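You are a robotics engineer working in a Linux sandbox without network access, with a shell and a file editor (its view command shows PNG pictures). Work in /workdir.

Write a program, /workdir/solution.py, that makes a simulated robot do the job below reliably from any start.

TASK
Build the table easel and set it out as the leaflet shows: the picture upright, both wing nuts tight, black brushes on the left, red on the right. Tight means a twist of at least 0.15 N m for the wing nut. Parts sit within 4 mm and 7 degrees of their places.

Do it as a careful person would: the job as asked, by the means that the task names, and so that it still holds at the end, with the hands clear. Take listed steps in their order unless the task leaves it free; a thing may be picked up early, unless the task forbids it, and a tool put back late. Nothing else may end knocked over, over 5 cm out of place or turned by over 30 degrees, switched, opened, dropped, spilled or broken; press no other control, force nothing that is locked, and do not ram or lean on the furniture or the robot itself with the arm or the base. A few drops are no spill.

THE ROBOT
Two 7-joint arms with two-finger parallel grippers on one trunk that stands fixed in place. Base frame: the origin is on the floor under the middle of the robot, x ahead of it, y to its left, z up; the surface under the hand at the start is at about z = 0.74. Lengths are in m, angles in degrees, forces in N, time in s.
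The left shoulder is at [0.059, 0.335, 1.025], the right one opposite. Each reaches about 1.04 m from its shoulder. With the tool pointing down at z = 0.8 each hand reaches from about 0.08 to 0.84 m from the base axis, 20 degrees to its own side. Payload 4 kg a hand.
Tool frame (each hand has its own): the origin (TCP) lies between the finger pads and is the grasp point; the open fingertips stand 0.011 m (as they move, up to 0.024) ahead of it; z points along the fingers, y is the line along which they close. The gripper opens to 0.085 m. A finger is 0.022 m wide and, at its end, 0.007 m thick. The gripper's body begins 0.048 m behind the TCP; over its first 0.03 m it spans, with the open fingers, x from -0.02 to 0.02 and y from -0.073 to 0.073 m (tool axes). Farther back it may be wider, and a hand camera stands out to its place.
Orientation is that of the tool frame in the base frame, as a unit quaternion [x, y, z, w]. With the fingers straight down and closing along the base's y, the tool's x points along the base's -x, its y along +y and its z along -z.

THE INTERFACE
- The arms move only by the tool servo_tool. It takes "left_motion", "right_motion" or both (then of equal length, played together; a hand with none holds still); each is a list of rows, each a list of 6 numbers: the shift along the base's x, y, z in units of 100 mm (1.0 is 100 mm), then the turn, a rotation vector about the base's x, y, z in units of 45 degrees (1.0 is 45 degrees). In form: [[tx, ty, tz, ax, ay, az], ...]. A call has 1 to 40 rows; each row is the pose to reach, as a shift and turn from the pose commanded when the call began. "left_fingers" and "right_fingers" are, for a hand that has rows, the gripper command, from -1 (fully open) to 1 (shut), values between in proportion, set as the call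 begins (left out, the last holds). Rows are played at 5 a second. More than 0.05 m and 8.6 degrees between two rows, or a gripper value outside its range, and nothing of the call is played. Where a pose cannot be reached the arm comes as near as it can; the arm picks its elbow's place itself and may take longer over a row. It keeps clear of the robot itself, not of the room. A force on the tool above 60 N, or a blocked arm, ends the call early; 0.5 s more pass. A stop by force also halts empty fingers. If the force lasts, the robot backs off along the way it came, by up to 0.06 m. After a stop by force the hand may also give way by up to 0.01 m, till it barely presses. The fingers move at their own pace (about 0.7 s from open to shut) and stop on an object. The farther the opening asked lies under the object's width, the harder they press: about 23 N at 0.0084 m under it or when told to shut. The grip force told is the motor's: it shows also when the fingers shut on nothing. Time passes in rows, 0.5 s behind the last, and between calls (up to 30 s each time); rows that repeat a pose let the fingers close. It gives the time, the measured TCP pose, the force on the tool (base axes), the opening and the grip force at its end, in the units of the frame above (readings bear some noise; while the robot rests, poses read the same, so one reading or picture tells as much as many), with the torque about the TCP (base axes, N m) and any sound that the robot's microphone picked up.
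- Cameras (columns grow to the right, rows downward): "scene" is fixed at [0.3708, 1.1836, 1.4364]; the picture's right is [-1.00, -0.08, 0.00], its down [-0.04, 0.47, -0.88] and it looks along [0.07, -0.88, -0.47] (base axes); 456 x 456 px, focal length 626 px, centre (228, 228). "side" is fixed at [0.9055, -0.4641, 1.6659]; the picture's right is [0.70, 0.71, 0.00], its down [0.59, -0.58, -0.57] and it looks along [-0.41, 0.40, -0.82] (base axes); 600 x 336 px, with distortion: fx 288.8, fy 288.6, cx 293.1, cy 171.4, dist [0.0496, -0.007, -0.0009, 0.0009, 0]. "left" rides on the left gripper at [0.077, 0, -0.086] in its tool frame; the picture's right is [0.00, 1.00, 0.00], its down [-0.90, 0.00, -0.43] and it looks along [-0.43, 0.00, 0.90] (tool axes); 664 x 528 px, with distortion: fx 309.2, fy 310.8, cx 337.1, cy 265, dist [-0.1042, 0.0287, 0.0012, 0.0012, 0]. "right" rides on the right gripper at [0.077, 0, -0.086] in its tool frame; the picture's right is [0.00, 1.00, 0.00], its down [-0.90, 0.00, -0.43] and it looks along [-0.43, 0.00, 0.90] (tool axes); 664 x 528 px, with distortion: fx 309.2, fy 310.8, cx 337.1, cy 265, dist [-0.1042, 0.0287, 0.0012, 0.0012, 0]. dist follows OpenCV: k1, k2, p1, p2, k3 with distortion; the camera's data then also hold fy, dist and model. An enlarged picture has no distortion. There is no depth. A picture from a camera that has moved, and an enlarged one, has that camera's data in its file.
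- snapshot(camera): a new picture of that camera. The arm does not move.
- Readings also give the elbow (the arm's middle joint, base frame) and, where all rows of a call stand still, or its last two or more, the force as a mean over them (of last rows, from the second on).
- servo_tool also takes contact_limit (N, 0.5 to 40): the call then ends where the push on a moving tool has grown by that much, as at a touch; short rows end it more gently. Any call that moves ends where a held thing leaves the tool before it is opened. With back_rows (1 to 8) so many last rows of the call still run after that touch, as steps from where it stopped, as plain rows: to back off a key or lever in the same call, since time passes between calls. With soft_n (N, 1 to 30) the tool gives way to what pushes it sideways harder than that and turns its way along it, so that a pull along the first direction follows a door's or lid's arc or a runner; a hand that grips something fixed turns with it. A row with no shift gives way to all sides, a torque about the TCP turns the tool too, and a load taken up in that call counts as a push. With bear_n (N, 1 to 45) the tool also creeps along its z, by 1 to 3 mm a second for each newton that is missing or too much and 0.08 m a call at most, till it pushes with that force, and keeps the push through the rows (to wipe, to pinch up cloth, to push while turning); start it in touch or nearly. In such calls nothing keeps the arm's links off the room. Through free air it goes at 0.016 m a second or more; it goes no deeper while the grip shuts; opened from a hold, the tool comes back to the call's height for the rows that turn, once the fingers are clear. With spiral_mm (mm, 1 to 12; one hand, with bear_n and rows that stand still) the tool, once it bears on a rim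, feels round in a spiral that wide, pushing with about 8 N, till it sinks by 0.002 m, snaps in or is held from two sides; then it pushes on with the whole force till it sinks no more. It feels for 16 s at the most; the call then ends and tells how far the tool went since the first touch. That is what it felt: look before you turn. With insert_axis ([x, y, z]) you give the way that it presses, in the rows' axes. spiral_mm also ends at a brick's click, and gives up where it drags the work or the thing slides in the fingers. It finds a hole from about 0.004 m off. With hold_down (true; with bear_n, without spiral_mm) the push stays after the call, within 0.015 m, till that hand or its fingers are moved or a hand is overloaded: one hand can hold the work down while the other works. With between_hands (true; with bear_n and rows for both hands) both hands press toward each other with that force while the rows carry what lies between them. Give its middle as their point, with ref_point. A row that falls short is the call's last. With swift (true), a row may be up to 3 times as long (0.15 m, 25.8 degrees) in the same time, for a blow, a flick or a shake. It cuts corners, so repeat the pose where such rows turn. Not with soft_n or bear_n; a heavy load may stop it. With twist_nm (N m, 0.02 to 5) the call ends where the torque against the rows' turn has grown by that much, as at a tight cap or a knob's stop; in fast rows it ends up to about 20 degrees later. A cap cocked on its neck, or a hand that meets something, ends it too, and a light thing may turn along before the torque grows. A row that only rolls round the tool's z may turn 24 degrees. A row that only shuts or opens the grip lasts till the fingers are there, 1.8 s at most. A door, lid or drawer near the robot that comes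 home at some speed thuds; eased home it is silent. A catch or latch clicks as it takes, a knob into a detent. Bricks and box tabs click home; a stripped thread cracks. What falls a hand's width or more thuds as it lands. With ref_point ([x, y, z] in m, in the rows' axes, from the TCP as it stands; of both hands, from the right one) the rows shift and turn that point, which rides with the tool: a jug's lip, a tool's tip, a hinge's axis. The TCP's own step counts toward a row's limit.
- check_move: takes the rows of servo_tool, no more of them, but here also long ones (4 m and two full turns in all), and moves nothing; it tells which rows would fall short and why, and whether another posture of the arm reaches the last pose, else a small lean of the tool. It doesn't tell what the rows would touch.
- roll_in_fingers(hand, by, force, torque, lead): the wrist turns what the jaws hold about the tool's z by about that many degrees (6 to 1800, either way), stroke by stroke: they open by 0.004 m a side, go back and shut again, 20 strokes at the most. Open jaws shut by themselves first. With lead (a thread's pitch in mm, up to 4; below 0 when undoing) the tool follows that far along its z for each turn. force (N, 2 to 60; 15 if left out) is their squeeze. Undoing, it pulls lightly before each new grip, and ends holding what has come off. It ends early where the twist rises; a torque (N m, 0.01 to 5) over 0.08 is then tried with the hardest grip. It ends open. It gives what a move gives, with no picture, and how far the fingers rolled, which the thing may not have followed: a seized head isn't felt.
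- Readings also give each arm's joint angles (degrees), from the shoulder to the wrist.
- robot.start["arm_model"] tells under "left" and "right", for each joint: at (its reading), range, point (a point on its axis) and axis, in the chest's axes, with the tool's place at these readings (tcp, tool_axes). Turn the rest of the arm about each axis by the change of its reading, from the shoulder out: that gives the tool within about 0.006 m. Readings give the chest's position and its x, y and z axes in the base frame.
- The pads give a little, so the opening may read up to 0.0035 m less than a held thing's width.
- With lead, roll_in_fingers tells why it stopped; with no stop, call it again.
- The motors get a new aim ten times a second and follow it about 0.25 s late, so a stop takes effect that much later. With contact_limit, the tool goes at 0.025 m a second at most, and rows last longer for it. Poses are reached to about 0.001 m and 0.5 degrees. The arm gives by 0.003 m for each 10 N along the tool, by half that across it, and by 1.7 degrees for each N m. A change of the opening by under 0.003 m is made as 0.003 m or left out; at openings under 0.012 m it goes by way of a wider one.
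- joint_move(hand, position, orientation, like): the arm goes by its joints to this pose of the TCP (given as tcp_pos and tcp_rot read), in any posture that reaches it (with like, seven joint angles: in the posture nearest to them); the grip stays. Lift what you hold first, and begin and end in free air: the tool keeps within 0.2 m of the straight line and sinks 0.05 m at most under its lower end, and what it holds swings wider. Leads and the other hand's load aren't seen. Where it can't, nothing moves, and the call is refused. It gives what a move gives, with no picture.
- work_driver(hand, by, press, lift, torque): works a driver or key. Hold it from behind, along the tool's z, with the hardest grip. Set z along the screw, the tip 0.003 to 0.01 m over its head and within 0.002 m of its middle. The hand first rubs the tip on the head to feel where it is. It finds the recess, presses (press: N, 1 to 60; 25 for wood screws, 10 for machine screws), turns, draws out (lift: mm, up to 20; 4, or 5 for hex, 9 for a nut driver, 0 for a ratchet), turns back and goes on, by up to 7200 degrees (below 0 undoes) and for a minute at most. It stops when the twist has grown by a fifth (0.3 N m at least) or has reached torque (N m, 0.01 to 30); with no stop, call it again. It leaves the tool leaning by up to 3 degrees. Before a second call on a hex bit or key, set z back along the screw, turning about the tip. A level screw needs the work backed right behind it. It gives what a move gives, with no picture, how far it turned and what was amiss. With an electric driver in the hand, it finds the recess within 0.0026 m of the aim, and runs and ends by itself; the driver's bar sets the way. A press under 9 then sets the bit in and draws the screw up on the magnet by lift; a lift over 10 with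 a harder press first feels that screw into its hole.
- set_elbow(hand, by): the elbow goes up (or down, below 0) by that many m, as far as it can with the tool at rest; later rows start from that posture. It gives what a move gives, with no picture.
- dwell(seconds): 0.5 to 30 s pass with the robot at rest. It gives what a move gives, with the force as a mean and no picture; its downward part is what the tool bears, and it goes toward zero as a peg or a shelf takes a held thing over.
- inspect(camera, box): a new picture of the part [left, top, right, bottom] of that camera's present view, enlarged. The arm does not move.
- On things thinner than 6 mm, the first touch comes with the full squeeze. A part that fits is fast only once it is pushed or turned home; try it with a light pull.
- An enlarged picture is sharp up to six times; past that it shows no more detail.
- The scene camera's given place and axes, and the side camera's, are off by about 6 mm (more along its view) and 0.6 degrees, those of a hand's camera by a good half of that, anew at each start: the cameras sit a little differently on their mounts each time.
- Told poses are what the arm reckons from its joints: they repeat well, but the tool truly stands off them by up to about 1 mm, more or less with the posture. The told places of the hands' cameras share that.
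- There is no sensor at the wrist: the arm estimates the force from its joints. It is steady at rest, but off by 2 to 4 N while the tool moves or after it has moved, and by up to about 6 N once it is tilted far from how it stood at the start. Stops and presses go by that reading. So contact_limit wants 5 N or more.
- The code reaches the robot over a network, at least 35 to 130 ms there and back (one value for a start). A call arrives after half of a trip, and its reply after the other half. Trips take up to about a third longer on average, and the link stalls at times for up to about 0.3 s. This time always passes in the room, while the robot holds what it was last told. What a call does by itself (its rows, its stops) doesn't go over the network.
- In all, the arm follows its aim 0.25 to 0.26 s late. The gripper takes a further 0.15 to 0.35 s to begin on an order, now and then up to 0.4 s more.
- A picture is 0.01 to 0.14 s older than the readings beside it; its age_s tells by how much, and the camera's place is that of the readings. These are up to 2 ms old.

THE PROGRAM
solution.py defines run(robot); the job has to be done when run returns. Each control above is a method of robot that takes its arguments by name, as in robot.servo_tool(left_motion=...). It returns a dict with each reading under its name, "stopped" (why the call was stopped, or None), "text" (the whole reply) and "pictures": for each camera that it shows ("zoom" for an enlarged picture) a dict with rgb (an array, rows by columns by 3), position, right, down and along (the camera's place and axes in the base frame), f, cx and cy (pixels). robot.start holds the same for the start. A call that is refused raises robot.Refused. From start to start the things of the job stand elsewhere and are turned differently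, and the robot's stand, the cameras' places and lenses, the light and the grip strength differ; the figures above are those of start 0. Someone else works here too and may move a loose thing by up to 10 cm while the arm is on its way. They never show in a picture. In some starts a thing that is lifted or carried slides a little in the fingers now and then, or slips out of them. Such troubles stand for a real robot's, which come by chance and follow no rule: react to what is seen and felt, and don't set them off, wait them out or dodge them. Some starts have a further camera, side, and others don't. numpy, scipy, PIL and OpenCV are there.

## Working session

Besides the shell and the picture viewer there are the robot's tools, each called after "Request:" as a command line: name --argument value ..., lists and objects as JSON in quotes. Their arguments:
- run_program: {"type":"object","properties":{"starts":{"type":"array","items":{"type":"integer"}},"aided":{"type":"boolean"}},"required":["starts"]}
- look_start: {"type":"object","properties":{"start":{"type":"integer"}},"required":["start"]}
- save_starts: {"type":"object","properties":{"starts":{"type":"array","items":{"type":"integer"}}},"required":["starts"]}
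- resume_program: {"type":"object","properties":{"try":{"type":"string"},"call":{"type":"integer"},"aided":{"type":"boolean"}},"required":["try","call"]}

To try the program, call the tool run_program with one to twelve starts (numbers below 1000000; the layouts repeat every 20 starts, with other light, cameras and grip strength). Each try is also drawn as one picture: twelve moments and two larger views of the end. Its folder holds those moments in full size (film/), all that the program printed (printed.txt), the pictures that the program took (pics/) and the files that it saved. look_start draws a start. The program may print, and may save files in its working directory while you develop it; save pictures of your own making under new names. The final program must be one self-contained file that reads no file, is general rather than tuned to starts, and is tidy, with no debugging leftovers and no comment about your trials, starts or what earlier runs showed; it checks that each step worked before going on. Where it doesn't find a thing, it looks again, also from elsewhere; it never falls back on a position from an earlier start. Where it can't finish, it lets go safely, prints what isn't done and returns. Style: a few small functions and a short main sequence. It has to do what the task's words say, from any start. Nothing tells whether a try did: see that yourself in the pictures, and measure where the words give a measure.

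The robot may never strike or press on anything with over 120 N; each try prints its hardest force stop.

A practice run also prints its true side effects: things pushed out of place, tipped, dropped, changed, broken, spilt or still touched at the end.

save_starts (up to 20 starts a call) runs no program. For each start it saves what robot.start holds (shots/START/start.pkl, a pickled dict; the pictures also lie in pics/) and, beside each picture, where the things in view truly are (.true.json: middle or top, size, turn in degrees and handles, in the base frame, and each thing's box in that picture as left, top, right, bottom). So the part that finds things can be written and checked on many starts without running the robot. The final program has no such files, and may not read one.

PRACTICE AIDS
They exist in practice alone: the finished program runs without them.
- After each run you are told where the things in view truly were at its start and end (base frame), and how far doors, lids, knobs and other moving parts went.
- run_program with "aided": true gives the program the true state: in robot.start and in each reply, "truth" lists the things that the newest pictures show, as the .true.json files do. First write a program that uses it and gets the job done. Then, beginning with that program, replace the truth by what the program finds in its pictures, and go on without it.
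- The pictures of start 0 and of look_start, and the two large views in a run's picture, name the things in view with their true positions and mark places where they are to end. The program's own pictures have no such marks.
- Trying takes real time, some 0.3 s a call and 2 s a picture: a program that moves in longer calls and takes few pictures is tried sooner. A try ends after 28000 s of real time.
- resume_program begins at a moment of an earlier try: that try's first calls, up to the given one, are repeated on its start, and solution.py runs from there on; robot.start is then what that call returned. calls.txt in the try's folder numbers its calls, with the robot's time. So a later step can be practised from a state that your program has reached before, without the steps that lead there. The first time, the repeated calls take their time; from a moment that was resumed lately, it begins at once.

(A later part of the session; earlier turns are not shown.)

```bash
cd /workdir; cat dev/c_kin.py dev/d_parts.py dev/e_hand.py
```

```text
# ----------------------------------------------------------------------------------------------
# The arm's joints
# ----------------------------------------------------------------------------------------------
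WRIST = 0.3095      # how far the wrist lies behind the TCP
JOINT_STIFFNESS = np.array([900, 600, 600, 600, 500, 500, 500])     # N m a radian
BEARABLE = 12.0     # the most strain that a way is planned with
EASY_RANGE = np.array([(-125, -60, -135, 2, -175, -10, -175), (125, 126, 135, 145, 175, 117, 175)])


class Chain:
    """Kinematics of one arm, worked for many postures at once."""

    def __init__(self, start, side):
        model = start['arm_model'][side]
        chest = shift(*start['chest position'])
        chest[:3, :3] = np.array(start['chest axes']).T
        self.at = np.array(model['at'])
        self.low, self.high = np.array(model['range']).T
        self.low, self.high = np.maximum(self.low, EASY_RANGE[0]), np.minimum(self.high, EASY_RANGE[1])
        self.points = carry(chest, model['point'])
        self.axes = unit(np.array(model['axis']) @ chest[:3, :3].T)
        self.tool = chest @ shift(*model['tcp'])
        self.tool[:3, :3] = Rotation.from_matrix(chest[:3, :3] @ np.array(model['tool_axes']).T).as_matrix()
        self.column = self.points[1] - np.outer((0, 0.08, 0.16), Z)
        self.avoid = self.column * (1, -1, 1)       # points along the other arm
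        self.tops = np.zeros((0, 3))                # the tops of tall things
        spread = np.random.default_rng(0).uniform(-1, 1, (48, 7))
        self.seeds = (0, 30, 0, 80, 0, 60, 0) + spread * (70, 20, 90, 25, 130, 25, 170)

    def forward(self, postures):
        """The tool's poses, and the joints' places and axes."""
        angles = np.radians(np.atleast_2d(postures) - self.at)
        poses = np.tile(np.eye(4), (len(angles), 1, 1))
        places, axes = [], []
        for point, axis, angle in zip(self.points, self.axes, angles.T):
            places.append(poses[:, :3, :3] @ point + poses[:, :3, 3])
            axes.append(poses[:, :3, :3] @ axis)
            skew = np.cross(np.eye(3), axis)
            turned = np.eye(3) + np.sin(angle)[:, None, None] * skew + (1 - np.cos(angle))[:, None, None] * (skew @ skew)
            poses[:, :3, :3] = poses[:, :3, :3] @ turned
            poses[:, :3, 3] = places[-1] - poses[:, :3, :3] @ point
        return poses @ self.tool, np.stack(places, 1), np.stack(axes, 1)

    def solve(self, goal, postures, rounds=14):
        """Each posture moved as little as need be to bring the tool to the goal, and whether that worked."""
        postures = np.array(postures, float)
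        for _ in range(rounds):
            poses, places, axes = self.forward(postures)
            twist = Rotation.from_matrix(goal[:3, :3] @ poses[:, :3, :3].transpose(0, 2, 1)).as_rotvec()
            error = np.c_[goal[:3, 3] - poses[:, :3, 3], 0.3 * twist]
            if np.abs(error).max() < 0.1 * MM:
                break
            jacobian = np.concatenate([np.cross(axes, poses[:, None, :3, 3] - places), 0.3 * axes], 2)
            square = jacobian.transpose(0, 2, 1) @ jacobian + 1e-4 * np.eye(6)
            step = np.degrees(jacobian @ np.linalg.solve(square, error[..., None]))[..., 0]
            postures += step / np.maximum(1, np.abs(step).max(axis=1, keepdims=True) / 35)
        return postures, np.linalg.norm(error, axis=1) < 1 * MM

    def give(self, posture, force):
        """How far a force on the tool pushes it aside, as the joints yield."""
        pose, places, axes = (values[0] for values in self.forward(posture))
        levers = np.cross(axes, place_of(pose) - places)
        return (levers @ force / JOINT_STIFFNESS) @ levers

    def limbs(self, postures):
        """Points along the arm from the shoulder to the gripper; the sixth is the elbow."""
        places = self.forward(postures)[1][:, [1, 3, 5, 6]]
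        steps = [np.linspace(places[:, k], places[:, k + 1], count, endpoint=False) for k, count in enumerate((5, 4, 2))]
        return np.concatenate(steps + [places[None, :, 3]]).transpose(1, 0, 2)

    def strain(self, postures):
        """A cost for postures: joints near their ends, an elbow low or swung inward, the other arm or things near."""
        room = np.minimum(postures - self.low, self.high - postures)
        limbs = self.limbs(postures)
        inward = (self.points[0, 1] - limbs[:, 5, 1]) * np.sign(self.points[0, 1])
        gap, over = (np.linalg.norm(some[:, :, None] - others, axis=3).min(axis=(1, 2), initial=1)
                     for some, others in ((limbs, self.avoid), (limbs[:, 5:10], self.tops)))
        excess = np.c_[2 - room / 12, (6 - room) / 1.2, (1.3 - limbs[:, 5, 2]) / 0.14, (inward - 0.1) / 0.12,
                       (0.19 - gap) / 0.04, (0.135 - gap) / 0.003, (0.12 - over) / 0.014]
        return (np.maximum(0, excess) ** 2).sum(axis=1)

    def track(self, postures, poses, limit=BEARABLE):
        """Where postures end up as the tool is servoed through the poses, and the most strain on the way."""
        postures = np.array(postures, float, ndmin=2)
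        worst = np.zeros(len(postures))
        for pose in poses:
            going = np.isfinite(worst)
            if going.any():
                postures[going], reached = self.solve(pose, postures[going])
                strain = np.maximum(worst[going], self.strain(postures[going]))
                worst[going] = np.where(reached & (strain < limit), strain, np.inf)
        return postures, worst

    def may_reach(self, poses):
        """A quick test: is the wrist neither too near to the shoulder nor too far from it?"""
        distances = np.linalg.norm(np.array([carry(pose, -WRIST * Z) for pose in poses]) - self.points[1], axis=1)
        return 0.25 < distances.min() and distances.max() < 0.735

    def postures_for(self, poses, near):
        """Unlike postures at the first pose from which the tool can go through the others, each with its cost."""
        first = wrap(self.solve(poses[0], np.vstack([near, self.seeds]), rounds=22)[0])
        costs = self.track(first, path_through(poses, 0.1, 20))[1] + np.abs(first - near) @ (3, 3, 2, 2, 1, 1, 1) / 500
        found = []
        while np.isfinite(costs.min()) and len(found) < 3:
            found.append((costs.min(), first[costs.argmin()]))
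            costs[np.abs(first - found[-1][1]).max(axis=1) < 50] = np.inf
        return found

    def effort(self, poses, near):
        """The cost of going through the poses in the best posture."""
        found = self.may_reach(poses) and self.postures_for(poses, near)
        return found[0][0] if found else np.inf


# ----------------------------------------------------------------------------------------------
# The kit, in mm. Each part's frame has x away from the robot, y to the left and z up as it is laid out.
# ----------------------------------------------------------------------------------------------
TABLE = 0.74
SIDES = {'right': -1, 'left': 1}
SOCKETS = shift(0.0572, 0, 0.055) @ ry(11)      # the top of the leaning block, in the base's frame
FOOT = SOCKETS @ shift(z=-0.030)                # midway between the feet of the uprights
STUD = shift(z=0.226)                           # the tip of an upright's screw
CAMERA = shift(0.077, 0, -0.086) @ turn([-19.93, -19.93, 88.4])
FULL_OPENING = 0.0853
TIPS = [0, 1, 5, 6]                             # which of the gripper's boxes are the fingers' ends


def at(x=0.0, y=0.0, z=0.0):
    """A shift given in mm."""
    return shift(x * MM, y * MM, z * MM)


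def base_shape():
    shape = Shape(8).block((-100, -150, 0), (100, 150, 18.4)).block((-21, -85, -40), (21, 85, 0), SOCKETS)
    for side in (-1, 1):
        shape.square(0, 60 * side, 0, 18.6, SOCKETS)
        shape.block((0, 128.2 * side - 14, 18), (90, 128.2 * side + 14, 53.6))
        shape.ring(18, 128.2 * side, 53.6, 5.4, count=12).ring(72, 128.2 * side, 53.6, 5.4, count=12)
        shape.ring(-62.2, 112.2 * side, 27.8, 22.7).ring(-62.2, 112.2 * side, 27.8, 26)
        for yaw in range(0, 360, 45):
            shape.solid((23.5, -9, 18), (24.5, 9, 27.5), at(-62.2, 112.2 * side) @ rz(yaw))
        for low, high in (((24, 20), (28, 56)), ((-28, 20), (-24, 56)), ((-28, 56), (28, 60))):
            shape.block((*low, 18.4), (*high, 24), at(-64.2) @ rz(90 - 90 * side), foot=True)
    return shape


def tray_shape(front, holder_x, holder_size):
    shape = Shape(10).solid((front, -115, 0), (front + 300, 115, 6))
    for inset in (0, 5):
        x0, x1, y = front + inset, front + 300 - inset, 115 - inset
        shape.outline([(x0, -y, 9.6), (x1, -y, 9.6), (x1, y, 9.6), (x0, y, 9.6)])
    for x in (front, front + 295):
        shape.solid((x, -115, 0), (x + 5, 115, 10))
    for y in (-115, 110):
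        shape.solid((front, y, 0), (front + 300, y + 5, 10))
    width, length, height = holder_size
    return shape.block((holder_x - width / 2, -length / 2, 6), (holder_x + width / 2, length / 2, height))


def wood_tray_shape():
    shape = tray_shape(-165, 108, (32.8, 168, 32.5))
    for x in (40, 62):
        shape.solid((x, -62, 6), (x + 8, -38, 25.5)).solid((x, 38, 6), (x + 8, 62, 25.5))
    for y in (-35, 35):
        shape.solid((-81, y - 5, 6), (-45, y + 5, 14)).solid((-136, y - 5, 6), (-120, y + 5, 13))
    return shape


def small_tray_shape():
    shape = tray_shape(-156, 117, (30, 200, 37.5))
    for y in (25, 75):
        shape.solid((-60, y - 7, 6), (-36, y + 7, 23)).solid((-65, -y - 4, 6), (-57, -y + 4, 14))
    return shape


def stud_shape(count):
    """The screw on top of an upright, about its tip."""
    shape = Shape().ring(0, 0, 0, 2.05, count=count).ring(0, 0, -1, 2.95, count=count, soft=True)
    return shape.rod((0, 0, -10), (0, 0, -1.5), 2.95, count=count // 2).solid((-1.4, -1.4, -21), (1.4, 1.4, 0))


def upright_shape():
    shape = Shape(8).block((-9, -9, 0), (9, 9, 201), foot=True).solid((-7, -7, 201), (7, 7, 205))
    shape.outline([(-7, -7, 205), (7, -7, 205), (7, 7, 205), (-7, 7, 205)])
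    for side in (rz(0), rz(90), rz(180), rz(270)):
        shape.edge((9, -9, 0), (9, 9, 0), X, frame=side, count=8)
    return shape.ring(0, 0, 0, 3.1, frame=at(-9, 0, 50) @ ry(-90), count=12).include(stud_shape(8), STUD)


def peg_shape():
    shape = Shape().rod((-13, 0, 0), (-1, 0, 0), 7).rod((5, 0, 0), (22, 0, 0), 3).solid((-16, -5, -5), (0, 5, 5))
    shape.ring(0, 0, -0.2, 7, frame=ry(90), soft=True).ring(0, 0, 15.45, 6.6, frame=ry(-90), soft=True)
    return shape.ring(0, 0, 25.2, 2.5, frame=ry(90), count=16, soft=True).solid((0, -2, -2), (25, 2, 2))


def slider_shape(length, thickness, lip):
    """The ledge or the clamp bar: a slat with two square holes and a lip along its front."""
    shape = Shape(6).block((-24, -length / 2, 0), (24, length / 2, thickness), foot=True)
    shape.block((-24, -length / 2, lip[0]), (-20, length / 2, lip[1]))
    return shape.square(7, 60, thickness, 19.2).square(7, -60, thickness, 19.2)


def rail_shape():
    return Shape(6).block((-12, -80, 0), (12, 80, 10), foot=True).ring(0, 60, 10, 3.66).ring(0, -60, 10, 3.66)


def nut_shape():
    shape = Shape(2).rod((0, 0, 1), (0, 0, 8), 7, count=5).solid((-4.5, -4.5, 0), (4.5, 4.5, 9))
    shape.ring(0, 0, 0, 6.9, face=-Z, wall=True).ring(0, 0, 9, 6.9, wall=True).ring(0, 0, 9, 2.7, count=8)
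    wing = np.array([(7, 2), (13, 5), (16, 15.3), (15.3, 17.2), (13, 18.1), (10, 18), (8.2, 16.5), (5.8, 9)])
    for side in (rz(0), rz(180)):
        shape.solid((-2, 8.5, 6), (2, 13.5, 17), side)
        for a, b in zip(wing, wing[1:]):
            count = int(np.ceil(np.linalg.norm(b - a) / 1.5))
            shape.edge((2, *a), (2, *b), X, frame=side, count=count).edge((-2, *a), (-2, *b), -X, frame=side, count=count)
    return shape


def pot_shape():
    shape = Shape().ring(0, 0, 42, 22, count=36).ring(0, 0, 42, 20, count=36).rod((0, 0, 4), (0, 0, 38), 22)
    for yaw in (0, 45, 90, 135):
        shape.solid((-20, -8.4, 0), (20, 8.4, 41), rz(yaw))
    return shape


def brush_shape():
    shape = Shape().rod((0, 0, 4), (0, 0, 35), 4.0, 4.46, count=8).rod((0, 0, 35), (0, 0, 60), 4.46, 4.8, count=6)
    shape.rod((0, 0, 60), (0, 0, 85), 4.8, 5.3, count=6).rod((0, 0, 85), (0, 0, 110), 5.3, 4.9, count=6)
    return shape.ring(0, 0, 0.3, 3.9, face=-Z, count=16, wall=True).solid((-3, -3, 0), (3, 3, 168))


SHAPES = {
    'base': base_shape(), 'wood tray': wood_tray_shape(), 'small tray': small_tray_shape(),
    'upright': upright_shape(), 'peg': peg_shape(), 'ledge': slider_shape(190, 16, (16, 23)),
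    'picture': Shape(6).block((-6, -74, 0), (6, 74, 105), foot=True), 'clamp bar': slider_shape(170, 14.2, (-7, 0)),
    'head rail': rail_shape(), 'washer': Shape().ring(0, 0, 2, 9, count=32).ring(0, 0, 2, 3.4).solid((-6, -6, 0), (6, 6, 2)),
    'nut': nut_shape(), 'palette': Shape(5).block((-23, -55, 0), (23, 55, 16), foot=True), 'pot': pot_shape(),
    'brush': brush_shape(),
}

# Where the parts are packed, in their tray's frame.
PACKED = {
    'wood tray': [('upright', at(108, -60, 6)), ('upright', at(108, 60, 6)), ('ledge', at(0, 0, 6)),
                  ('picture', at(55, 0, 6)), ('clamp bar', at(-65, 0, 14.4)), ('head rail', at(-128, 0, 13))],
    'small tray': [('peg', at(-62, 75, 21)), ('peg', at(-62, 25, 21)), ('washer', at(-61, -25, 15)),
                   ('washer', at(-61, -75, 15)), ('palette', at(0, 0, 6))]
                  + [('brush', at(117, y, 6)) for y in (75, 25, -25, -75)],
}

# The ways in which a loose part may lie, the handiest first: its middle over the origin and its length along y.
RESTS = {
    'upright': [at(0, 113, 9) @ rx(90) @ rz(roll) for roll in (-90, 0, 180, 90)],
    'peg': [at(0, -4.5, 7) @ rz(90), at(z=16) @ ry(-90)],
    'ledge': [at(), at(-11, 0, 24) @ ry(90), at(11, 0, 24) @ ry(-90), at(z=19.5) @ ry(171)],
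    'picture': [at(), at(-52.5, 0, 6) @ ry(90), at(52.5, 0, 6) @ ry(-90)],
    'clamp bar': [at(z=3.7) @ ry(9), at(-4, 0, 24) @ ry(90), at(4, 0, 24) @ ry(-90), at(z=14.2) @ ry(180)],
    'head rail': [at(), at(-5, 0, 12) @ ry(90)],
    'washer': [at()],
    'nut': [at()] + [at(-9, 0, 7) @ ry(90) @ rz(roll) for roll in (-19, 19)] + [at(-7, 0, 11.4) @ ry(124)],
    'palette': [at(), at(-8, 0, 23) @ ry(90), at(z=16) @ ry(180)],
    'pot': [at(), at(-21, 0, 22) @ ry(90), at(z=42) @ ry(180)],
    'brush': [at(0, 84, 5) @ rx(90)],
}
LEANS = {'upright': 30, 'peg': 30, 'ledge': 10, 'clamp bar': 10, 'head rail': 20, 'nut': 28, 'palette': 10, 'pot': 15, 'brush': 20}
FOOTPRINTS = {'upright': (18, 226), 'peg': (14, 40), 'ledge': (48, 190), 'picture': (105, 148), 'clamp bar': (48, 170),
              'head rail': (24, 160), 'washer': (18, 18), 'nut': (26, 26), 'palette': (46, 110), 'pot': (44, 44),
              'brush': (10, 168)}

# The logarithms of red over green and of green over blue.
CHROMAS = {'nut': (0.16, 0.5), 'pot': (-0.42, -0.22), 'clamp bar': (0.34, 0.22), 'peg': (0.34, 0.22),
           'upright': (0.28, 0.42), 'ledge': (0.28, 0.42), 'head rail': (0.28, 0.42)}

< truncated lines 273-364 >
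...in but])

    def things(self, *but):
        return np.concatenate([self.screens(*but), self.table, self.clutter])

    def obstacles(self, hand):
        return np.concatenate([self.things(hand.load), hand.other.boxes()])

    def floor(self, points, *but):
        """The height of whatever would bear a thing laid down at each of the points."""
        heights = np.full(len(points), TABLE)
        for box in self.screens(*but):
            top = box[2, 3] + np.abs(box[2, :3]).max()
            if top < TABLE + 0.065:
                heights[(distance_to([box], np.c_[points[:, :2], np.full(len(points), box[2, 3])]) < MM) & (heights < top)] = top
        return heights

    def distances(self, points):
        """How far each point lies from the nearest part, the trays' bare floors aside."""
        return distance_to([box for part in self.parts for box in part.boxes[part.kind in PACKED:]], points[:, :3])

    def note(self, points):
        """Keeps the points that no part accounts for, and makes columns to keep clear of where they crowd."""
        distances = self.distances(points)
        self.strays, points = points[distances > 0.005], points[distances > 0.025]
        if self.parts:
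            points = points[distance_to([self.base.boxes[0] @ np.diag([1, 1, 30, 1])], points[:, :3]) > 0.01]
        voxels, counts = np.unique(np.floor((points[:, :3] - TABLE * Z) / 0.015), axis=0, return_counts=True)
        heights = {(x, y): z for x, y, z in voxels[counts > 30] if z > 0}
        self.clutter = np.array([at(15 * x + 7.5, 15 * y + 7.5, TABLE / MM) @ np.diag([0.0075, 0.0075, 0.015 * (z + 1), 1])
                                 for (x, y), z in heights.items()]).reshape(-1, 4, 4)

    def tops(self, *but):
        """Points on the things that are tall enough to be in a forearm's way."""
        corners = corners_of(self.things(*but))
        return np.unique(np.round(corners[corners[:, 2] > TABLE + 0.15] / 0.03), axis=0) * 0.03


class Hand:
    """One arm with its gripper and camera. pose is where the tool is meant to be, felt where it reads."""

    def __init__(self, robot, side, bench):
        self.robot, self.side, self.bench = robot, side, bench
        self.chain = Chain(robot.start, side)
        self.mount, self.bias = np.zeros(6), np.eye(4)
        self.lens = View(robot.start['pictures'][side], self.mount)
        self.load = None                        # the part in the fingers
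        self.hold = self.taken = None           # its pose in the tool's frame: now, and as it was taken
        self.width = 0.0                        # the opening as it was taken
        self.read(robot.start)
        self.pose = self.felt

    @property
    def other(self):
        return self.bench.hands['left' if self.side == 'right' else 'right']

    @property
    def felt(self):
        return self.told @ self.bias

    def boxes(self):
        """The gripper in the base frame."""
        return self.felt @ gripper_boxes(round(self.opening, 3))

    def read(self, reply):
        self.told = shift(*reply[self.side + '_tcp_pos'])
        self.told[:3, :3] = Rotation.from_quat(reply[self.side + '_tcp_rot']).as_matrix()
        self.joints = np.array(reply[self.side + '_joint angles'], float)
        self.force = np.array(reply[self.side + '_ft_force'], float)
        self.torque = np.array(reply[self.side + '_ft_torque'], float)
        self.opening = reply[self.side + '_opening']
        if self.load:
            self.load.pose = self.felt @ self.hold
            if self.opening < self.width - 3.5 * MM or 'left the tool' in (reply['stopped'] or ''):
                part, self.load, self.pose = self.load, None, self.felt
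                raise Lost(part)

    def pick_up(self, part, hold):
        self.load, self.hold, self.taken, self.width = part, hold, hold, self.opening

    @property
    def grip(self):
        """The grip that the hand has on its load."""
        return types.SimpleNamespace(pose=inv(self.hold), width=self.width, open=self.width + 9 * MM)

    def let_go(self):
        self.load = None
        self.fingers(self.width + 9 * MM)

    def back_off(self, distance):
        """Draws the fingers back along themselves."""
        start = self.felt if apart(self.pose, self.felt)[0] > 3 * MM else self.pose
        self.follow(line(start, start @ shift(z=-0.015), 0.005) + line(start @ shift(z=-0.015), start @ shift(z=-distance), 0.015))
        self.pose = self.felt

    def follow(self, poses, **options):
        """Plays one row for each pose. Gives the reason if it was stopped."""
        for first in range(0, len(poses), 40):
            some = poses[first:first + 40]
            rows = [[*(place_of(pose) - place_of(self.pose)) * 10, *turn_of(pose @ inv(self.pose)) / 45] for pose in some]
            reply = self.robot.servo_tool(**{self.side + '_motion': np.round(rows, 6).tolist()}, **options)
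            self.read(reply)
            astray = reply['stopped'] or 'bear_n' in options or 'soft_n' in options
            self.pose = self.felt if astray else some[-1]
            if reply['stopped']:
                return reply['stopped']
        return None

    def go(self, *poses, step=0.025, **options):
        return self.follow(path_through([self.pose, *poses], step)[1:] + [poses[-1]], **options)

    def fingers(self, opening):
        command = float(np.clip(1 - 2 * opening / FULL_OPENING, -1, 1))
        self.follow([self.pose], **{self.side + '_fingers': command})

    def look(self, points=None):
        """A new picture from this hand's camera, enlarged about the points if they fill little of it."""
        box = None
        if points is not None:
            self.lens.told = self.felt @ CAMERA
            pixels = self.lens.project(points)
            middle, half = (pixels.max(axis=0) + pixels.min(axis=0)) / 2, np.ptp(pixels, axis=0) / 2 + 12
            half = np.array(self.lens.size) / 2 * max(0.2, *(2 * half / self.lens.size))
            if half[0] < 0.4 * self.lens.size[0]:
                middle = np.clip(middle, half, self.lens.size - half)
                box = [int(value) for value in (*middle - half, *middle + half)]
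        if box:
            picture = self.robot.inspect(camera=self.side, box=box)['pictures']['zoom']
        else:
            picture = self.robot.snapshot(camera=self.side)['pictures'][self.side]
        view = View(picture, self.mount)
        self.bias = inv(self.told) @ view.told @ inv(CAMERA)
        self.settle()
        view.screens = np.concatenate([self.boxes()[:11], self.other.boxes()])
        if self.load:
            self.load.pose = self.felt @ self.hold
        return view

    def settle(self):
        """With the tool in free air, brings the pose that it is meant to have nearer to the one that it has."""
        distance, angle = apart(self.pose, self.felt)
        self.pose = self.felt if distance > 2 * MM or angle > 0.8 else line(self.pose, self.felt, distance / 3.5 + 1e-9)[0]

    def travel(self, goal, then=(), short=False):
        """Takes the tool to the goal by a clear way, in a posture that lets it go on through the poses in then.

        With short it stays in free air, before the last straight piece."""
        for ahead in (None, 0.42, 0.55):
            if ahead:
                self.rise_to(ahead, 0.25 * SIDES[self.side], 1.12)
            route = self.best_route(goal, then)
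            if route:
                return self.drive(*route[:2], route[2][:1] if short else route[2])
        raise Trouble('there is no clear way for the arm')

    def drive(self, leave, posture, arrive):
        """Servoes through some poses, swings to the posture if there is one, and servoes through the others."""
        if posture is None:
            stop = self.follow(leave + arrive + arrive[-1:])
        else:
            stop = self.follow(leave) or self.swing(posture) or self.go(arrive[0]) or self.follow(arrive[1:] + arrive[-1:])
        if stop or apart(self.felt, arrive[-1])[0] > 6 * MM:
            self.pose = self.felt
            trace('short', arrive[-1], self.felt, self.joints, posture)
            raise Trouble(stop or 'the arm fell short')
        self.settle()

    def best_route(self, goal, then=()):
        """The first route that is about as good as can be, else the best of them, else None."""
        self.mind_surroundings()
        wanted = self.chain.postures_for([goal, *then], self.joints)
        if not wanted:
            raise Trouble('the arm cannot reach there')
        best = np.inf, None
        for cost, route in itertools.islice(self.routes(goal, then, wanted), 60):
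            best = min(best, (cost, route), key=lambda option: option[0])
            if best[0] < wanted[0][0] + 0.6:
                break
        return best[1]

    def routes(self, goal, then, wanted):
        """Clear routes to the goal with their costs, the shortest first."""
        chain, gap = self.chain, self.gap_finder(SLIDE)
        limit = max(BEARABLE, chain.strain(self.joints[None])[0] + 1)
        onward = path_through([goal, *then], 0.1, 20)
        outs = [(out, *chain.track(self.joints, line(self.pose, out, 0.03), limit)) for out in self.ways_out(self.pose)]
        pairs = itertools.product([out[:2] for out in outs if np.isfinite(out[2][0])], self.ways_out(goal))
        for (out, start), back in sorted(pairs, key=lambda pair: length_of([self.pose, pair[0][0], pair[1], goal])):
            leave = [] if out is self.pose else line(self.pose, out, 0.02) + [out]
            arrive = [back] if back is goal else [back] + line(back, goal, 0.02)
            if all(gap(pose) > ROOM for pose in line(out, back, 0.015, 4)):
                end, strain = chain.track(start, line(out, back, 0.04) + arrive, limit)
                cost = 0.02 * strain[0] + chain.track(end, onward)[1][0]
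                yield cost, (leave + line(out, back, 0.04), None, arrive)
            for cost, posture in wanted:
                end, strain = chain.track(posture, line(goal, back, 0.03))
                postures = np.linspace(start[0], end[0], int(np.abs(end - start).max() / 2) + 2)
                if max(strain[0], *chain.strain(postures)) < limit and all(gap(pose) > ROOM for pose in chain.forward(postures)[0]):
                    yield cost + 0.02 * strain[0] + 0.3, (leave, end[0], arrive)

    def mind_surroundings(self):
        self.chain.avoid = np.concatenate([self.other.chain.column, self.other.chain.limbs(self.other.joints)[0]])
        self.chain.tops = self.bench.tops(self.load)

    def gap_finder(self, slid=0.0):
        """A function that tells how near to things the gripper and its load, if it slid down, come with the tool at a pose."""
        gripper, obstacles = gripper_boxes(round(self.opening, 3)), self.bench.obstacles(self)
        load = self.hold @ self.load.shape.boxes if self.load else NO_BOXES
        return lambda pose: clearance(np.concatenate([pose @ gripper, pose @ load, moved(pose, -slid * Z) @ load]), obstacles, ROOM + MM)

    def ways_out(self, pose):
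        """Poses in free air that the tool gets to in a straight line without coming nearer to anything."""
        gap, air = self.gap_finder(), self.gap_finder(SLIDE)
        least, found = min(gap(pose) - 1.5 * MM, ROOM), [pose] * bool(air(pose) > ROOM)
        for way in unit([Z, Z - X, Z - 0.2 * X, Z - pose[:3, 2], -pose[:3, 2]]):
            for step in range(1, 27):
                out = moved(pose, 0.01 * step * way)
                if gap(out) < least:
                    break
                if step in (4, 8, 15, 26) and air(out) > ROOM and all(apart(out, other)[0] > 0.035 for other in found):
                    found.append(out)
        return found

    def swing(self, posture):
        """Moves the joints straight to the posture, a piece at a time."""
        for step in np.linspace(self.joints, posture, int(np.abs(posture - self.joints).max() / 50) + 2)[1:]:
            pose = self.chain.forward(step)[0][0]
            try:
                reply = self.robot.joint_move(hand=self.side, position=place_of(pose).tolist(), like=step.tolist(),
                                              orientation=Rotation.from_matrix(pose[:3, :3]).as_quat().tolist())
            except self.robot.Refused as refusal:
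                trace('refused', refusal, self.joints, step)
                return str(refusal)
            self.read(reply)
            self.pose = self.felt
            if reply['stopped']:
                return reply['stopped']
        return None

    def travel_to_easiest(self, goals, flaw=lambda goal: 0):
        """Goes to one of the goals; the earlier ones in the list are the better."""
        self.mind_surroundings()
        gap = self.gap_finder(SLIDE)
        goals = [goal for goal in goals if gap(goal) > ROOM]
        costs = [self.chain.effort([goal], self.joints) + 0.03 * rank + 3 * flaw(goal) for rank, goal in enumerate(goals)]
        for rank in np.argsort(costs)[:min(5, np.isfinite(costs).sum())]:
            route = self.best_route(goals[rank])
            if route:
                return self.drive(*route)
        raise Trouble('there is no room for the hand')

    @property
    def yaw(self):
        return yaw_of(self.pose @ ry(180))

    def go_and_look(self, target, distance, yaws=None, leans=(10, 25, -10, 40), points=None, unlike=None):
        """A view of the target from about that distance, the wrist leant toward the shoulder, unlike another view."""
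        yaws = self.yaw + np.array([0, 35, -35, 80, -80, 180]) if yaws is None else yaws
        axis = unit(np.cross(Z, self.chain.points[1] - target))
        eye = place_of(CAMERA) + distance * unit((-0.26, 0, 0.97))
        goals = [shift(*target) @ turn(axis * lean) @ pointing(yaw, 0) @ shift(*-eye) for lean in leans for yaw in yaws]
        things = self.bench.screens()
        eyes = [place_of(goal @ CAMERA) for goal in goals]
        self.travel_to_easiest([goal for goal, eye in zip(goals, eyes)
                                if not (unlike and np.linalg.norm(eye - place_of(unlike.pose)) < 0.35 * distance)],
                               lambda goal: hidden(place_of(goal @ CAMERA), around(shift(*target + 0.015 * Z), 0.012), things).mean())
        return self.look(points)

    def scan(self):
        """Three views, each a small step from the first."""
        camera, views = self.pose @ CAMERA, [self.look()]
        for step in (shift(x=0.04), shift(y=0.04)):
            self.travel(camera @ step @ inv(CAMERA))
            views.append(self.look())
        return views

    def rise_to(self, x, y, z):
        """Goes to that place, pointing down."""
        self.travel_to_easiest([shift(x, y, z) @ pointing(self.yaw + more, 0) for more in (0, 25, -25, 60, -60)])

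    def park(self):
        """Takes the hand out of the other's way."""
        place = np.array([0.38, 0.45 * SIDES[self.side], 1.1])
        if np.linalg.norm(place_of(self.pose) - place) > 0.03:
            self.rise_to(*place)
```

```bash
cd /workdir; sed -n 155,190p dev/d_parts.py; sed -n 1,70p dev/e_hand.py; cat dev/f_survey.py
```

```text
              'brush': (10, 168)}

# The logarithms of red over green and of green over blue.
CHROMAS = {'nut': (0.16, 0.5), 'pot': (-0.42, -0.22), 'clamp bar': (0.34, 0.22), 'peg': (0.34, 0.22),
           'upright': (0.28, 0.42), 'ledge': (0.28, 0.42), 'head rail': (0.28, 0.42)}


def finger_tip(opening):
    """How far the fingertips stand ahead of the TCP, in mm."""
    return np.sqrt(57 ** 2 - (opening / MM / 2 - 5) ** 2) - 32.7


@functools.lru_cache(maxsize=None)
def gripper_boxes(opening):
    """The gripper, its camera and the wrist in the tool's frame."""
    half, tip, shape = opening / MM / 2, finger_tip(opening), Shape()
    lean = np.degrees(np.arcsin((half - 5) / 57))
    for side in (rz(0), rz(180)):
        shape.solid((-11, half, tip - 38), (11, half + 7.3, tip), side)
        shape.solid((-8, half + 7, tip - 38), (8, half + 13.5, tip - 5), side)
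        shape.solid((-14, half + 3, tip - 58), (14, half + 31, tip - 39), side)
        shape.solid((-19.5, -6, -6), (19.5, 6, 62), side @ at(0, 12.7, -77) @ rx(-lean))
        shape.solid((-14, -7, -48), (14, 8, 0), side @ at(0, half + 26, tip - 49) @ rx(36 - 0.85 * lean))
    shape.solid((-20, -37, -92), (20, 37, -48)).solid((-55, -20, -128), (-20, 20, -78)).solid((63, -22, -122), (100, 22, -80))
    shape.solid((-38, -38, -150), (38, 38, -90)).solid((-45, -45, -345), (45, 45, -150))
    return shape.solid((45, -47, -185), (75, 47, -150)).boxes


def pad_shape(opening):
    half, tip = opening / MM / 2, finger_tip(opening)
    shape = Shape(4)
    for side in (rz(0), rz(180)):
        shape.block((-11.3, half, tip - 37), (11.3, half + 7.1, tip - 0.2), side, foot=True)
    return shape


# ----------------------------------------------------------------------------------------------
# The hands and what stands around them
# ----------------------------------------------------------------------------------------------
ROOM = 0.018        # the least gap to things on a way through the air
SLIDE = 0.015       # and that much more under a load, which may slide in the fingers


class Trouble(Exception):
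    """A step did not work."""


class Lost(Trouble):
    """A part is not where it was thought to be."""

    def __init__(self, part):
        super().__init__(f'the {part.kind} is not where it was')
        self.part = part


class Part:
    def __init__(self, kind, pose):
        self.kind, self.pose, self.shape = kind, pose, SHAPES[kind]
        self.seat = None        # once it is built in, its place in the base's frame
        self.colour = None
        self.failed = []        # grips that did not work on it

    @property
    def middle(self):
        corners = corners_of(self.shape.boxes)
        return carry(self.pose, (corners.min(axis=0) + corners.max(axis=0)) / 2)

    @property
    def boxes(self):
        return self.pose @ self.shape.boxes


class Bench:
    """All that is known of the table."""

    def __init__(self, robot):
        self.parts = []
        self.strays = np.zeros((0, 6))      # points in the scans, with their colours, that no part accounts for
        self.clutter = NO_BOXES
        self.table = Shape().solid((0, -1000, 640), (1300, 1000, 740)).boxes
        self.hands = {side: Hand(robot, side, self) for side in SIDES}

    def all(self, kind):
        return [part for part in self.parts if part.kind == kind]

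    @property
    def base(self):
        return self.all('base')[0]

    @property
    def built(self):
        """The base, the uprights on it, and then the other parts that are in their seats."""
        seated = [part for part in self.parts if part.seat is not None]
        return [self.base] + sorted(seated, key=lambda part: part.kind != 'upright')

    def screens(self, *but):
        """The boxes of the parts, which may hide things from a camera."""
        return np.concatenate([NO_BOXES] + [part.boxes for part in self.parts if part not in but])

    def things(self, *but):
        return np.concatenate([self.screens(*but), self.table, self.clutter])

    def obstacles(self, hand):
        return np.concatenate([self.things(hand.load), hand.other.boxes()])


# ----------------------------------------------------------------------------------------------
# Finding things
# ----------------------------------------------------------------------------------------------
CELL = 0.002
CELLS = np.stack(np.meshgrid(np.arange(0.1, 1.05, CELL), np.arange(-0.8, 0.8, CELL), [0.0], indexing='ij'), -1)[:, :, 0]


def top_view(view, height):
    """The view's colours at the cells of a level plane, the table's grey as 1, and which cells it shows."""
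    points = CELLS + height * Z
    pixels = view.project(points)
    colours = view.sample(view.rgb, pixels).astype(np.float32) + 4
    shown = view.inside(pixels) & ~hidden_cells(view, height, view.screens)
    return colours / view.grey, shown


def hidden_cells(view, height, boxes):
    """The cells of a level plane that the boxes hide from the view."""
    eye, mask = place_of(view.pose), np.zeros(CELLS.shape[:2], np.uint8)
    for corners in corners_of(boxes).reshape(-1, 8, 3):
        if height < corners[:, 2].max() and corners[:, 2].min() < eye[2]:
            cast = eye + (corners - eye) * (eye[2] - height) / np.clip(eye[2] - corners[:, 2:], 0.005, eye[2] - height)
            cv2.fillConvexPoly(mask, cv2.convexHull(np.round((cast - CELLS[0, 0])[:, 1::-1] / CELL).astype(np.int32)), 1)
    return mask > 0


def is_wood(colours):
    return colours[..., 0] > 1.28 * colours[..., 2]


def is_felt(colours):
    return (colours[..., 1] > 1.05 * colours[..., 0]) & (colours[..., 1] > 0.95 * colours[..., 2]) & (colours[..., 0] < 0.6)


def vote(views, height, test):
    """For each cell, the share of the views that show it which find the test true."""
    tops = [top_view(view, height) for view in views]
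    return sum(shown & test(colours) for colours, shown in tops) / np.maximum(1, sum(shown for _, shown in tops))


def rectangles(votes, size, band, yaws, count):
    """Where rectangles lie that have the votes in a band inside their outline and none outside, the best first."""
    offsets = np.stack(np.meshgrid(*[np.arange(-110, 111) * CELL] * 2, [0.0], indexing='ij'), -1)[:, :, 0]
    scores = []
    for yaw in yaws:
        over = (np.abs(carry(rz(-yaw), offsets))[..., :2] - np.array(size) / 2).max(axis=2)
        inner, border = (over < 0) & (over > -band), (over >= 0) & (over < 0.014)
        kernel = inner / inner.sum() - border / border.sum()
        scores.append(cv2.filter2D(np.float32(votes), -1, kernel, borderType=cv2.BORDER_CONSTANT))
    best, turns, found = np.max(scores, axis=0), np.argmax(scores, axis=0), []
    while len(found) < count and best.max() > 0.02:
        cell = np.unravel_index(best.argmax(), best.shape)
        found.append(shift(*CELLS[cell] + TABLE * Z) @ rz(yaws[turns[cell]]))
        trace('  rectangle', found[-1], best.max())
        best[np.linalg.norm(CELLS - CELLS[cell], axis=2) < max(0.025, 0.4 * max(size))] = 0
    return found


def locate(views, shape, guess, reach, turning, screens=NO_BOXES):
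    """A shape that lies flat within reach mm and turning degrees of the guess: its pose and the views' support."""
    step = max(1.0, reach / 8)
    pose, _ = search(views, shape, guess, grid((reach, step), (reach, step), None, None, None, (turning, step * 0.6)), step, screens)
    return refine(views, shape, pose, (step * 2, step * 2, 0.3, 0.05, 0.05, step), (step + 1, 2, 1, 0.7), screens)


def find_base(bench, views):
    """The base is the wooden rectangle that has its edges."""
    guesses = rectangles(vote(views, 0.76, is_wood), (0.2, 0.3), 0.1, range(-40, 41, 2), 3)
    changes = grid((21, 3), (21, 3), None, None, None, (4, 2))
    fits = [search([view], SHAPES['base'], guess, changes, 3) for guess in guesses for view in views]
    if not fits:
        raise Trouble('the base was not found')
    trace('bases', np.array([fit[1] for fit in fits]))
    bench.parts.append(Part('base', max(fits, key=lambda fit: fit[1])[0]))


def calibrate(hand):
    """Finds how the hand's camera sits on its mount, from its fingers and from views of the base all round."""
    base, views, places = hand.bench.base, [], []
    first, way = hand.yaw, np.sign(hand.joints[6])
    for yaw, distance, leans in ((140, 0.32, (10, 25, -5)), (80, 0.26, (30, 15, 0)), (20, 0.3, (15, 30, 0))):
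        views.append(hand.go_and_look(carry(base.pose, (0, 0, 0.03)), distance, first + way * (yaw + np.array([0, 25])), leans))
        pose, _ = search(views[-1:], base.shape, base.pose, grid((22, 2), (22, 2), (8, 8), None, None, (3, 1.5)), 2)
        places.append(place_of(refine(views[-1:], base.shape, pose, (4, 4, 8, 0.3, 0.3, 2), (4, 3, 2, 1))[0]))
    terms = np.concatenate([np.c_[np.eye(3)[:, :2], -view.pose[:3, :3]] for view in views])
    solution = np.linalg.lstsq(terms, np.concatenate(places - base.pose[2, 3] * Z), rcond=None)[0]
    hand.mount[:3] += solution[2:] / MM
    guess = shift(*solution[:2], base.pose[2, 3]) @ rz(yaw_of(pose))
    base.pose, support = refine(views, base.shape, guess, (3, 3, 0.3, 0.02, 0.02, 2), (3, 2, 1.5, 1, 0.7),
                                fingers=pad_shape(hand.opening))
    trace('calibrate', hand.side, hand.mount, base.pose, support)
    if support < 0.5:
        raise Trouble('the base does not look as it should')
    return views


def find_tray(bench, hand, kind, middle, views):
    """The tray on that hand's side of the base, and the parts packed in it."""
    beside = (CELLS[..., 1] - bench.base.pose[1, 3]) * SIDES[hand.side] > 0.2
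    for guess in rectangles(vote(views, 0.748, is_felt) * beside, (0.26, 0.22), 0.02, range(-40, 41, 2), 2):
        view = hand.go_and_look(place_of(guess), 0.42)
        pose, _ = search([view], SHAPES[kind], guess @ at(-middle), grid((78, 3), (15, 3), None, None, None, (4, 2)), 2.5)
        packed = np.concatenate([pose @ place @ SHAPES[name].boxes for name, place in PACKED[kind]])
        pose, support = locate([view], SHAPES[kind], pose, 6, 2, packed)
        trace(kind, pose, support)
        if support > 0.5:
            bench.parts += [Part(kind, pose)] + [Part(name, pose @ place) for name, place in PACKED[kind]]
            return view
    raise Trouble(f'the {kind} was not found')


def points_of(scans):
    """The points that the scans show on and above the table."""
    points = np.concatenate([stereo(views[0], other) for views in scans for other in views[1:]])
    return points[((points[:, :3] > (0.14, -0.8, TABLE - 0.012)) & (points[:, :3] < (1.05, 0.8, 1.05))).all(axis=1)]


def chroma_match(kind, colours):
    """From 0 to 1, how well each colour suits the kind of part."""
    if kind not in CHROMAS:
        return np.ones(len(colours))
    return np.exp(-0.5 * ((-np.diff(np.log(colours)) - CHROMAS[kind]) ** 2).sum(axis=1) / 0.13 ** 2)


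def leads(bench, kind, points, count):
    """Places where points of the part's colour make a patch of about its size, with nothing tall on it."""
    def tally(weights):
        cells = [np.append(values, values[-1] + CELL) - CELL / 2 for values in (CELLS[:, 0, 0], CELLS[0, :, 1])]
        return np.histogram2d(points[:, 0], points[:, 1], cells, weights=weights)[0]
    low = points[:, 2] < TABLE + 0.075
    weights = low * np.clip(bench.distances(points) / 0.012 - 0.25, 0, 1) ** 2 * (0.06 + chroma_match(kind, points[:, 3:]))
    votes = np.minimum(cv2.GaussianBlur(tally(weights), (0, 0), 1.5), 1)
    votes /= 1 + 3 * cv2.blur(tally(~low * 1.0), (35, 35))
    width, length = FOOTPRINTS[kind]
    return rectangles(votes, np.array([width + 8, length + 8]) * MM, 0.02, range(0, 180, 6 if length > 100 else 45), count)


def bedded(bench, frame, length):
    """The frame raised and sloped so that a thing of that length along its y lies on whatever is there."""
    steps = np.linspace(-0.5, 0.5, 30) * length * MM
    heights = bench.floor(carry(frame, np.outer(steps, Y))) - frame[2, 3]
    slopes = (heights[15:, None] - heights[:15]) / (steps[15:, None] - steps[:15])
    middles = heights[:15] - slopes * steps[:15]
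    return frame @ shift(z=middles.max()) @ rx(np.degrees(np.arctan(slopes.flat[middles.argmax()])))


def recognise(bench, kind, lead, views):
    """The pose in which the part, lying in any way about the lead, suits the views best, and their support."""
    shape, screens, length = SHAPES[kind], bench.screens(), FOOTPRINTS[kind][1]
    if length > 100:
        frames = [bedded(bench, lead, length) @ rz(yaw) for yaw in (0, 180)]
        changes, blur = grid((14, 2), (34, 2), None, None, None, (8, 2)), 2.0
    else:
        floors = np.unique(np.round(bench.floor(around(lead, 0.012)), 3))
        frames = [moved(lead, (floor - TABLE) * Z) @ rz(yaw) for floor in floors for yaw in range(0, 360, 15)]
        changes, blur = grid((13.5, 1.5), (13.5, 1.5)), 1.3
    guesses = [(*search(views[:1], shape, frame @ rest, inv(rest) @ changes @ rest, blur, screens), index)
               for index, rest in enumerate(RESTS[kind]) for frame in frames]
    guesses = [guess for index in range(len(RESTS[kind]))
               for guess in sorted(guesses, key=lambda guess: -guess[1] * (guess[2] == index))[:3]]
    spread = np.repeat((3, min(10, 400 / length)), 3)
    fits = [refine(views, shape, guess[0], spread, (4, 3, 2, 1.5, 1, 0.7), screens) for guess in guesses]
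    pose, support = max(fits, key=lambda fit: fit[1])
    pixels = [view.project(carry(pose, view.contour(shape, pose, screens)[0])) for view in views]
    colour = max(chroma_match(kind, (view.sample(view.rgb, 0.85 * some + 0.15 * some.mean(axis=0)) + 4.0) / view.grey).mean()
                 for view, some in zip(views, pixels)) if min(map(len, pixels)) else 0
    trace('recognise', kind, lead, pose, support, colour, np.array([fit[1] for fit in fits]))
    return pose, support * (colour > 0.08)


def nearest_hand(bench, place):
    hand = bench.hands['left' if place[1] > 0 else 'right']
    hand.other.park()
    hand.fingers(FULL_OPENING)
    return hand


def examine(bench, kind, lead):
    """Looks closely at a lead from two sides. Gives the pose of the part if it lies there."""
    hand, radius = nearest_hand(bench, place_of(lead)), FOOTPRINTS[kind][1] * MM / 2 + 0.02
    views = [hand.go_and_look(place_of(lead), 0.27 + radius / 2, points=around(lead, radius))]
    views.append(hand.go_and_look(place_of(lead), 0.27 + radius / 2, points=around(lead, radius), unlike=views[0]))
    pose, support = recognise(bench, kind, lead, views)
    return pose if support > 0.6 else None


def find(bench, kind, near, points=None):
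    """Finds a part that the bench does not know of: among the points, else in new scans ever farther from near."""
    places = [np.array([x, y, TABLE]) for x in (0.35, 0.55, 0.75) for y in (-0.5, -0.2, 0.1, 0.4)]
    places = [near] + sorted(places, key=lambda place: np.linalg.norm(place - near))
    seen = []
    for place in [None] * (points is not None) + places:
        try:
            if place is not None:
                hand = nearest_hand(bench, place)
                hand.go_and_look(place, 0.4)
                points = points_of([hand.scan()])
            for lead in leads(bench, kind, points, 4):
                if sum(apart(lead, other)[0] < 0.015 for other in seen) < 2:
                    seen.append(lead)
                    pose = examine(bench, kind, lead)
                    if pose is not None:
                        return pose
        except Trouble as trouble:
            trace('find', trouble)
    raise Trouble(f'the {kind} was not found')


def survey(bench):
    """Finds all the parts, and whatever else stands about."""
    scans = []
    for side, hand in bench.hands.items():
        hand.other.park()
        for ahead, tilt in ((0.35, 0), (0.57, 12)):
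            hand.travel_to_easiest([shift(ahead, 0.24 * SIDES[side], 1.15) @ pointing(yaw, tilt) for yaw in (0, -15, 15)])
            scans.append(hand.scan())
    bench.note(points_of(scans))
    views = [views[0] for views in scans]
    find_base(bench, views)
    for side, kind, middle in (('left', 'wood tray', -35), ('right', 'small tray', -23)):
        bench.hands[side].other.park()
        views += calibrate(bench.hands[side])
        views.append(find_tray(bench, bench.hands[side], kind, middle, views))
        check_packed(bench, kind, views[-1])
    bench.note(points_of(scans))


def check_packed(bench, kind, view):
    """Keeps those of a tray's parts that the view shows in their places."""
    for part in bench.parts[-len(PACKED[kind]):]:
        pose, support = refine([view], part.shape, part.pose, (2, 2, 0.4, 0.4, 0.4, 1.5), screens=bench.screens(part))
        trace('packed', part.kind, inv(part.pose) @ pose, support)
        if part.kind == 'brush':
            colour = np.median(view.sample(view.rgb, view.project(carry(part.pose, np.outer(np.arange(50, 105, 5) * MM, Z)))), axis=0)
            part.colour = 'red' if colour[0] > 1.4 * colour[1] + 10 else 'black'
            trace(part.colour, colour)
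        if support < 0.4:
            bench.parts.remove(part)
```

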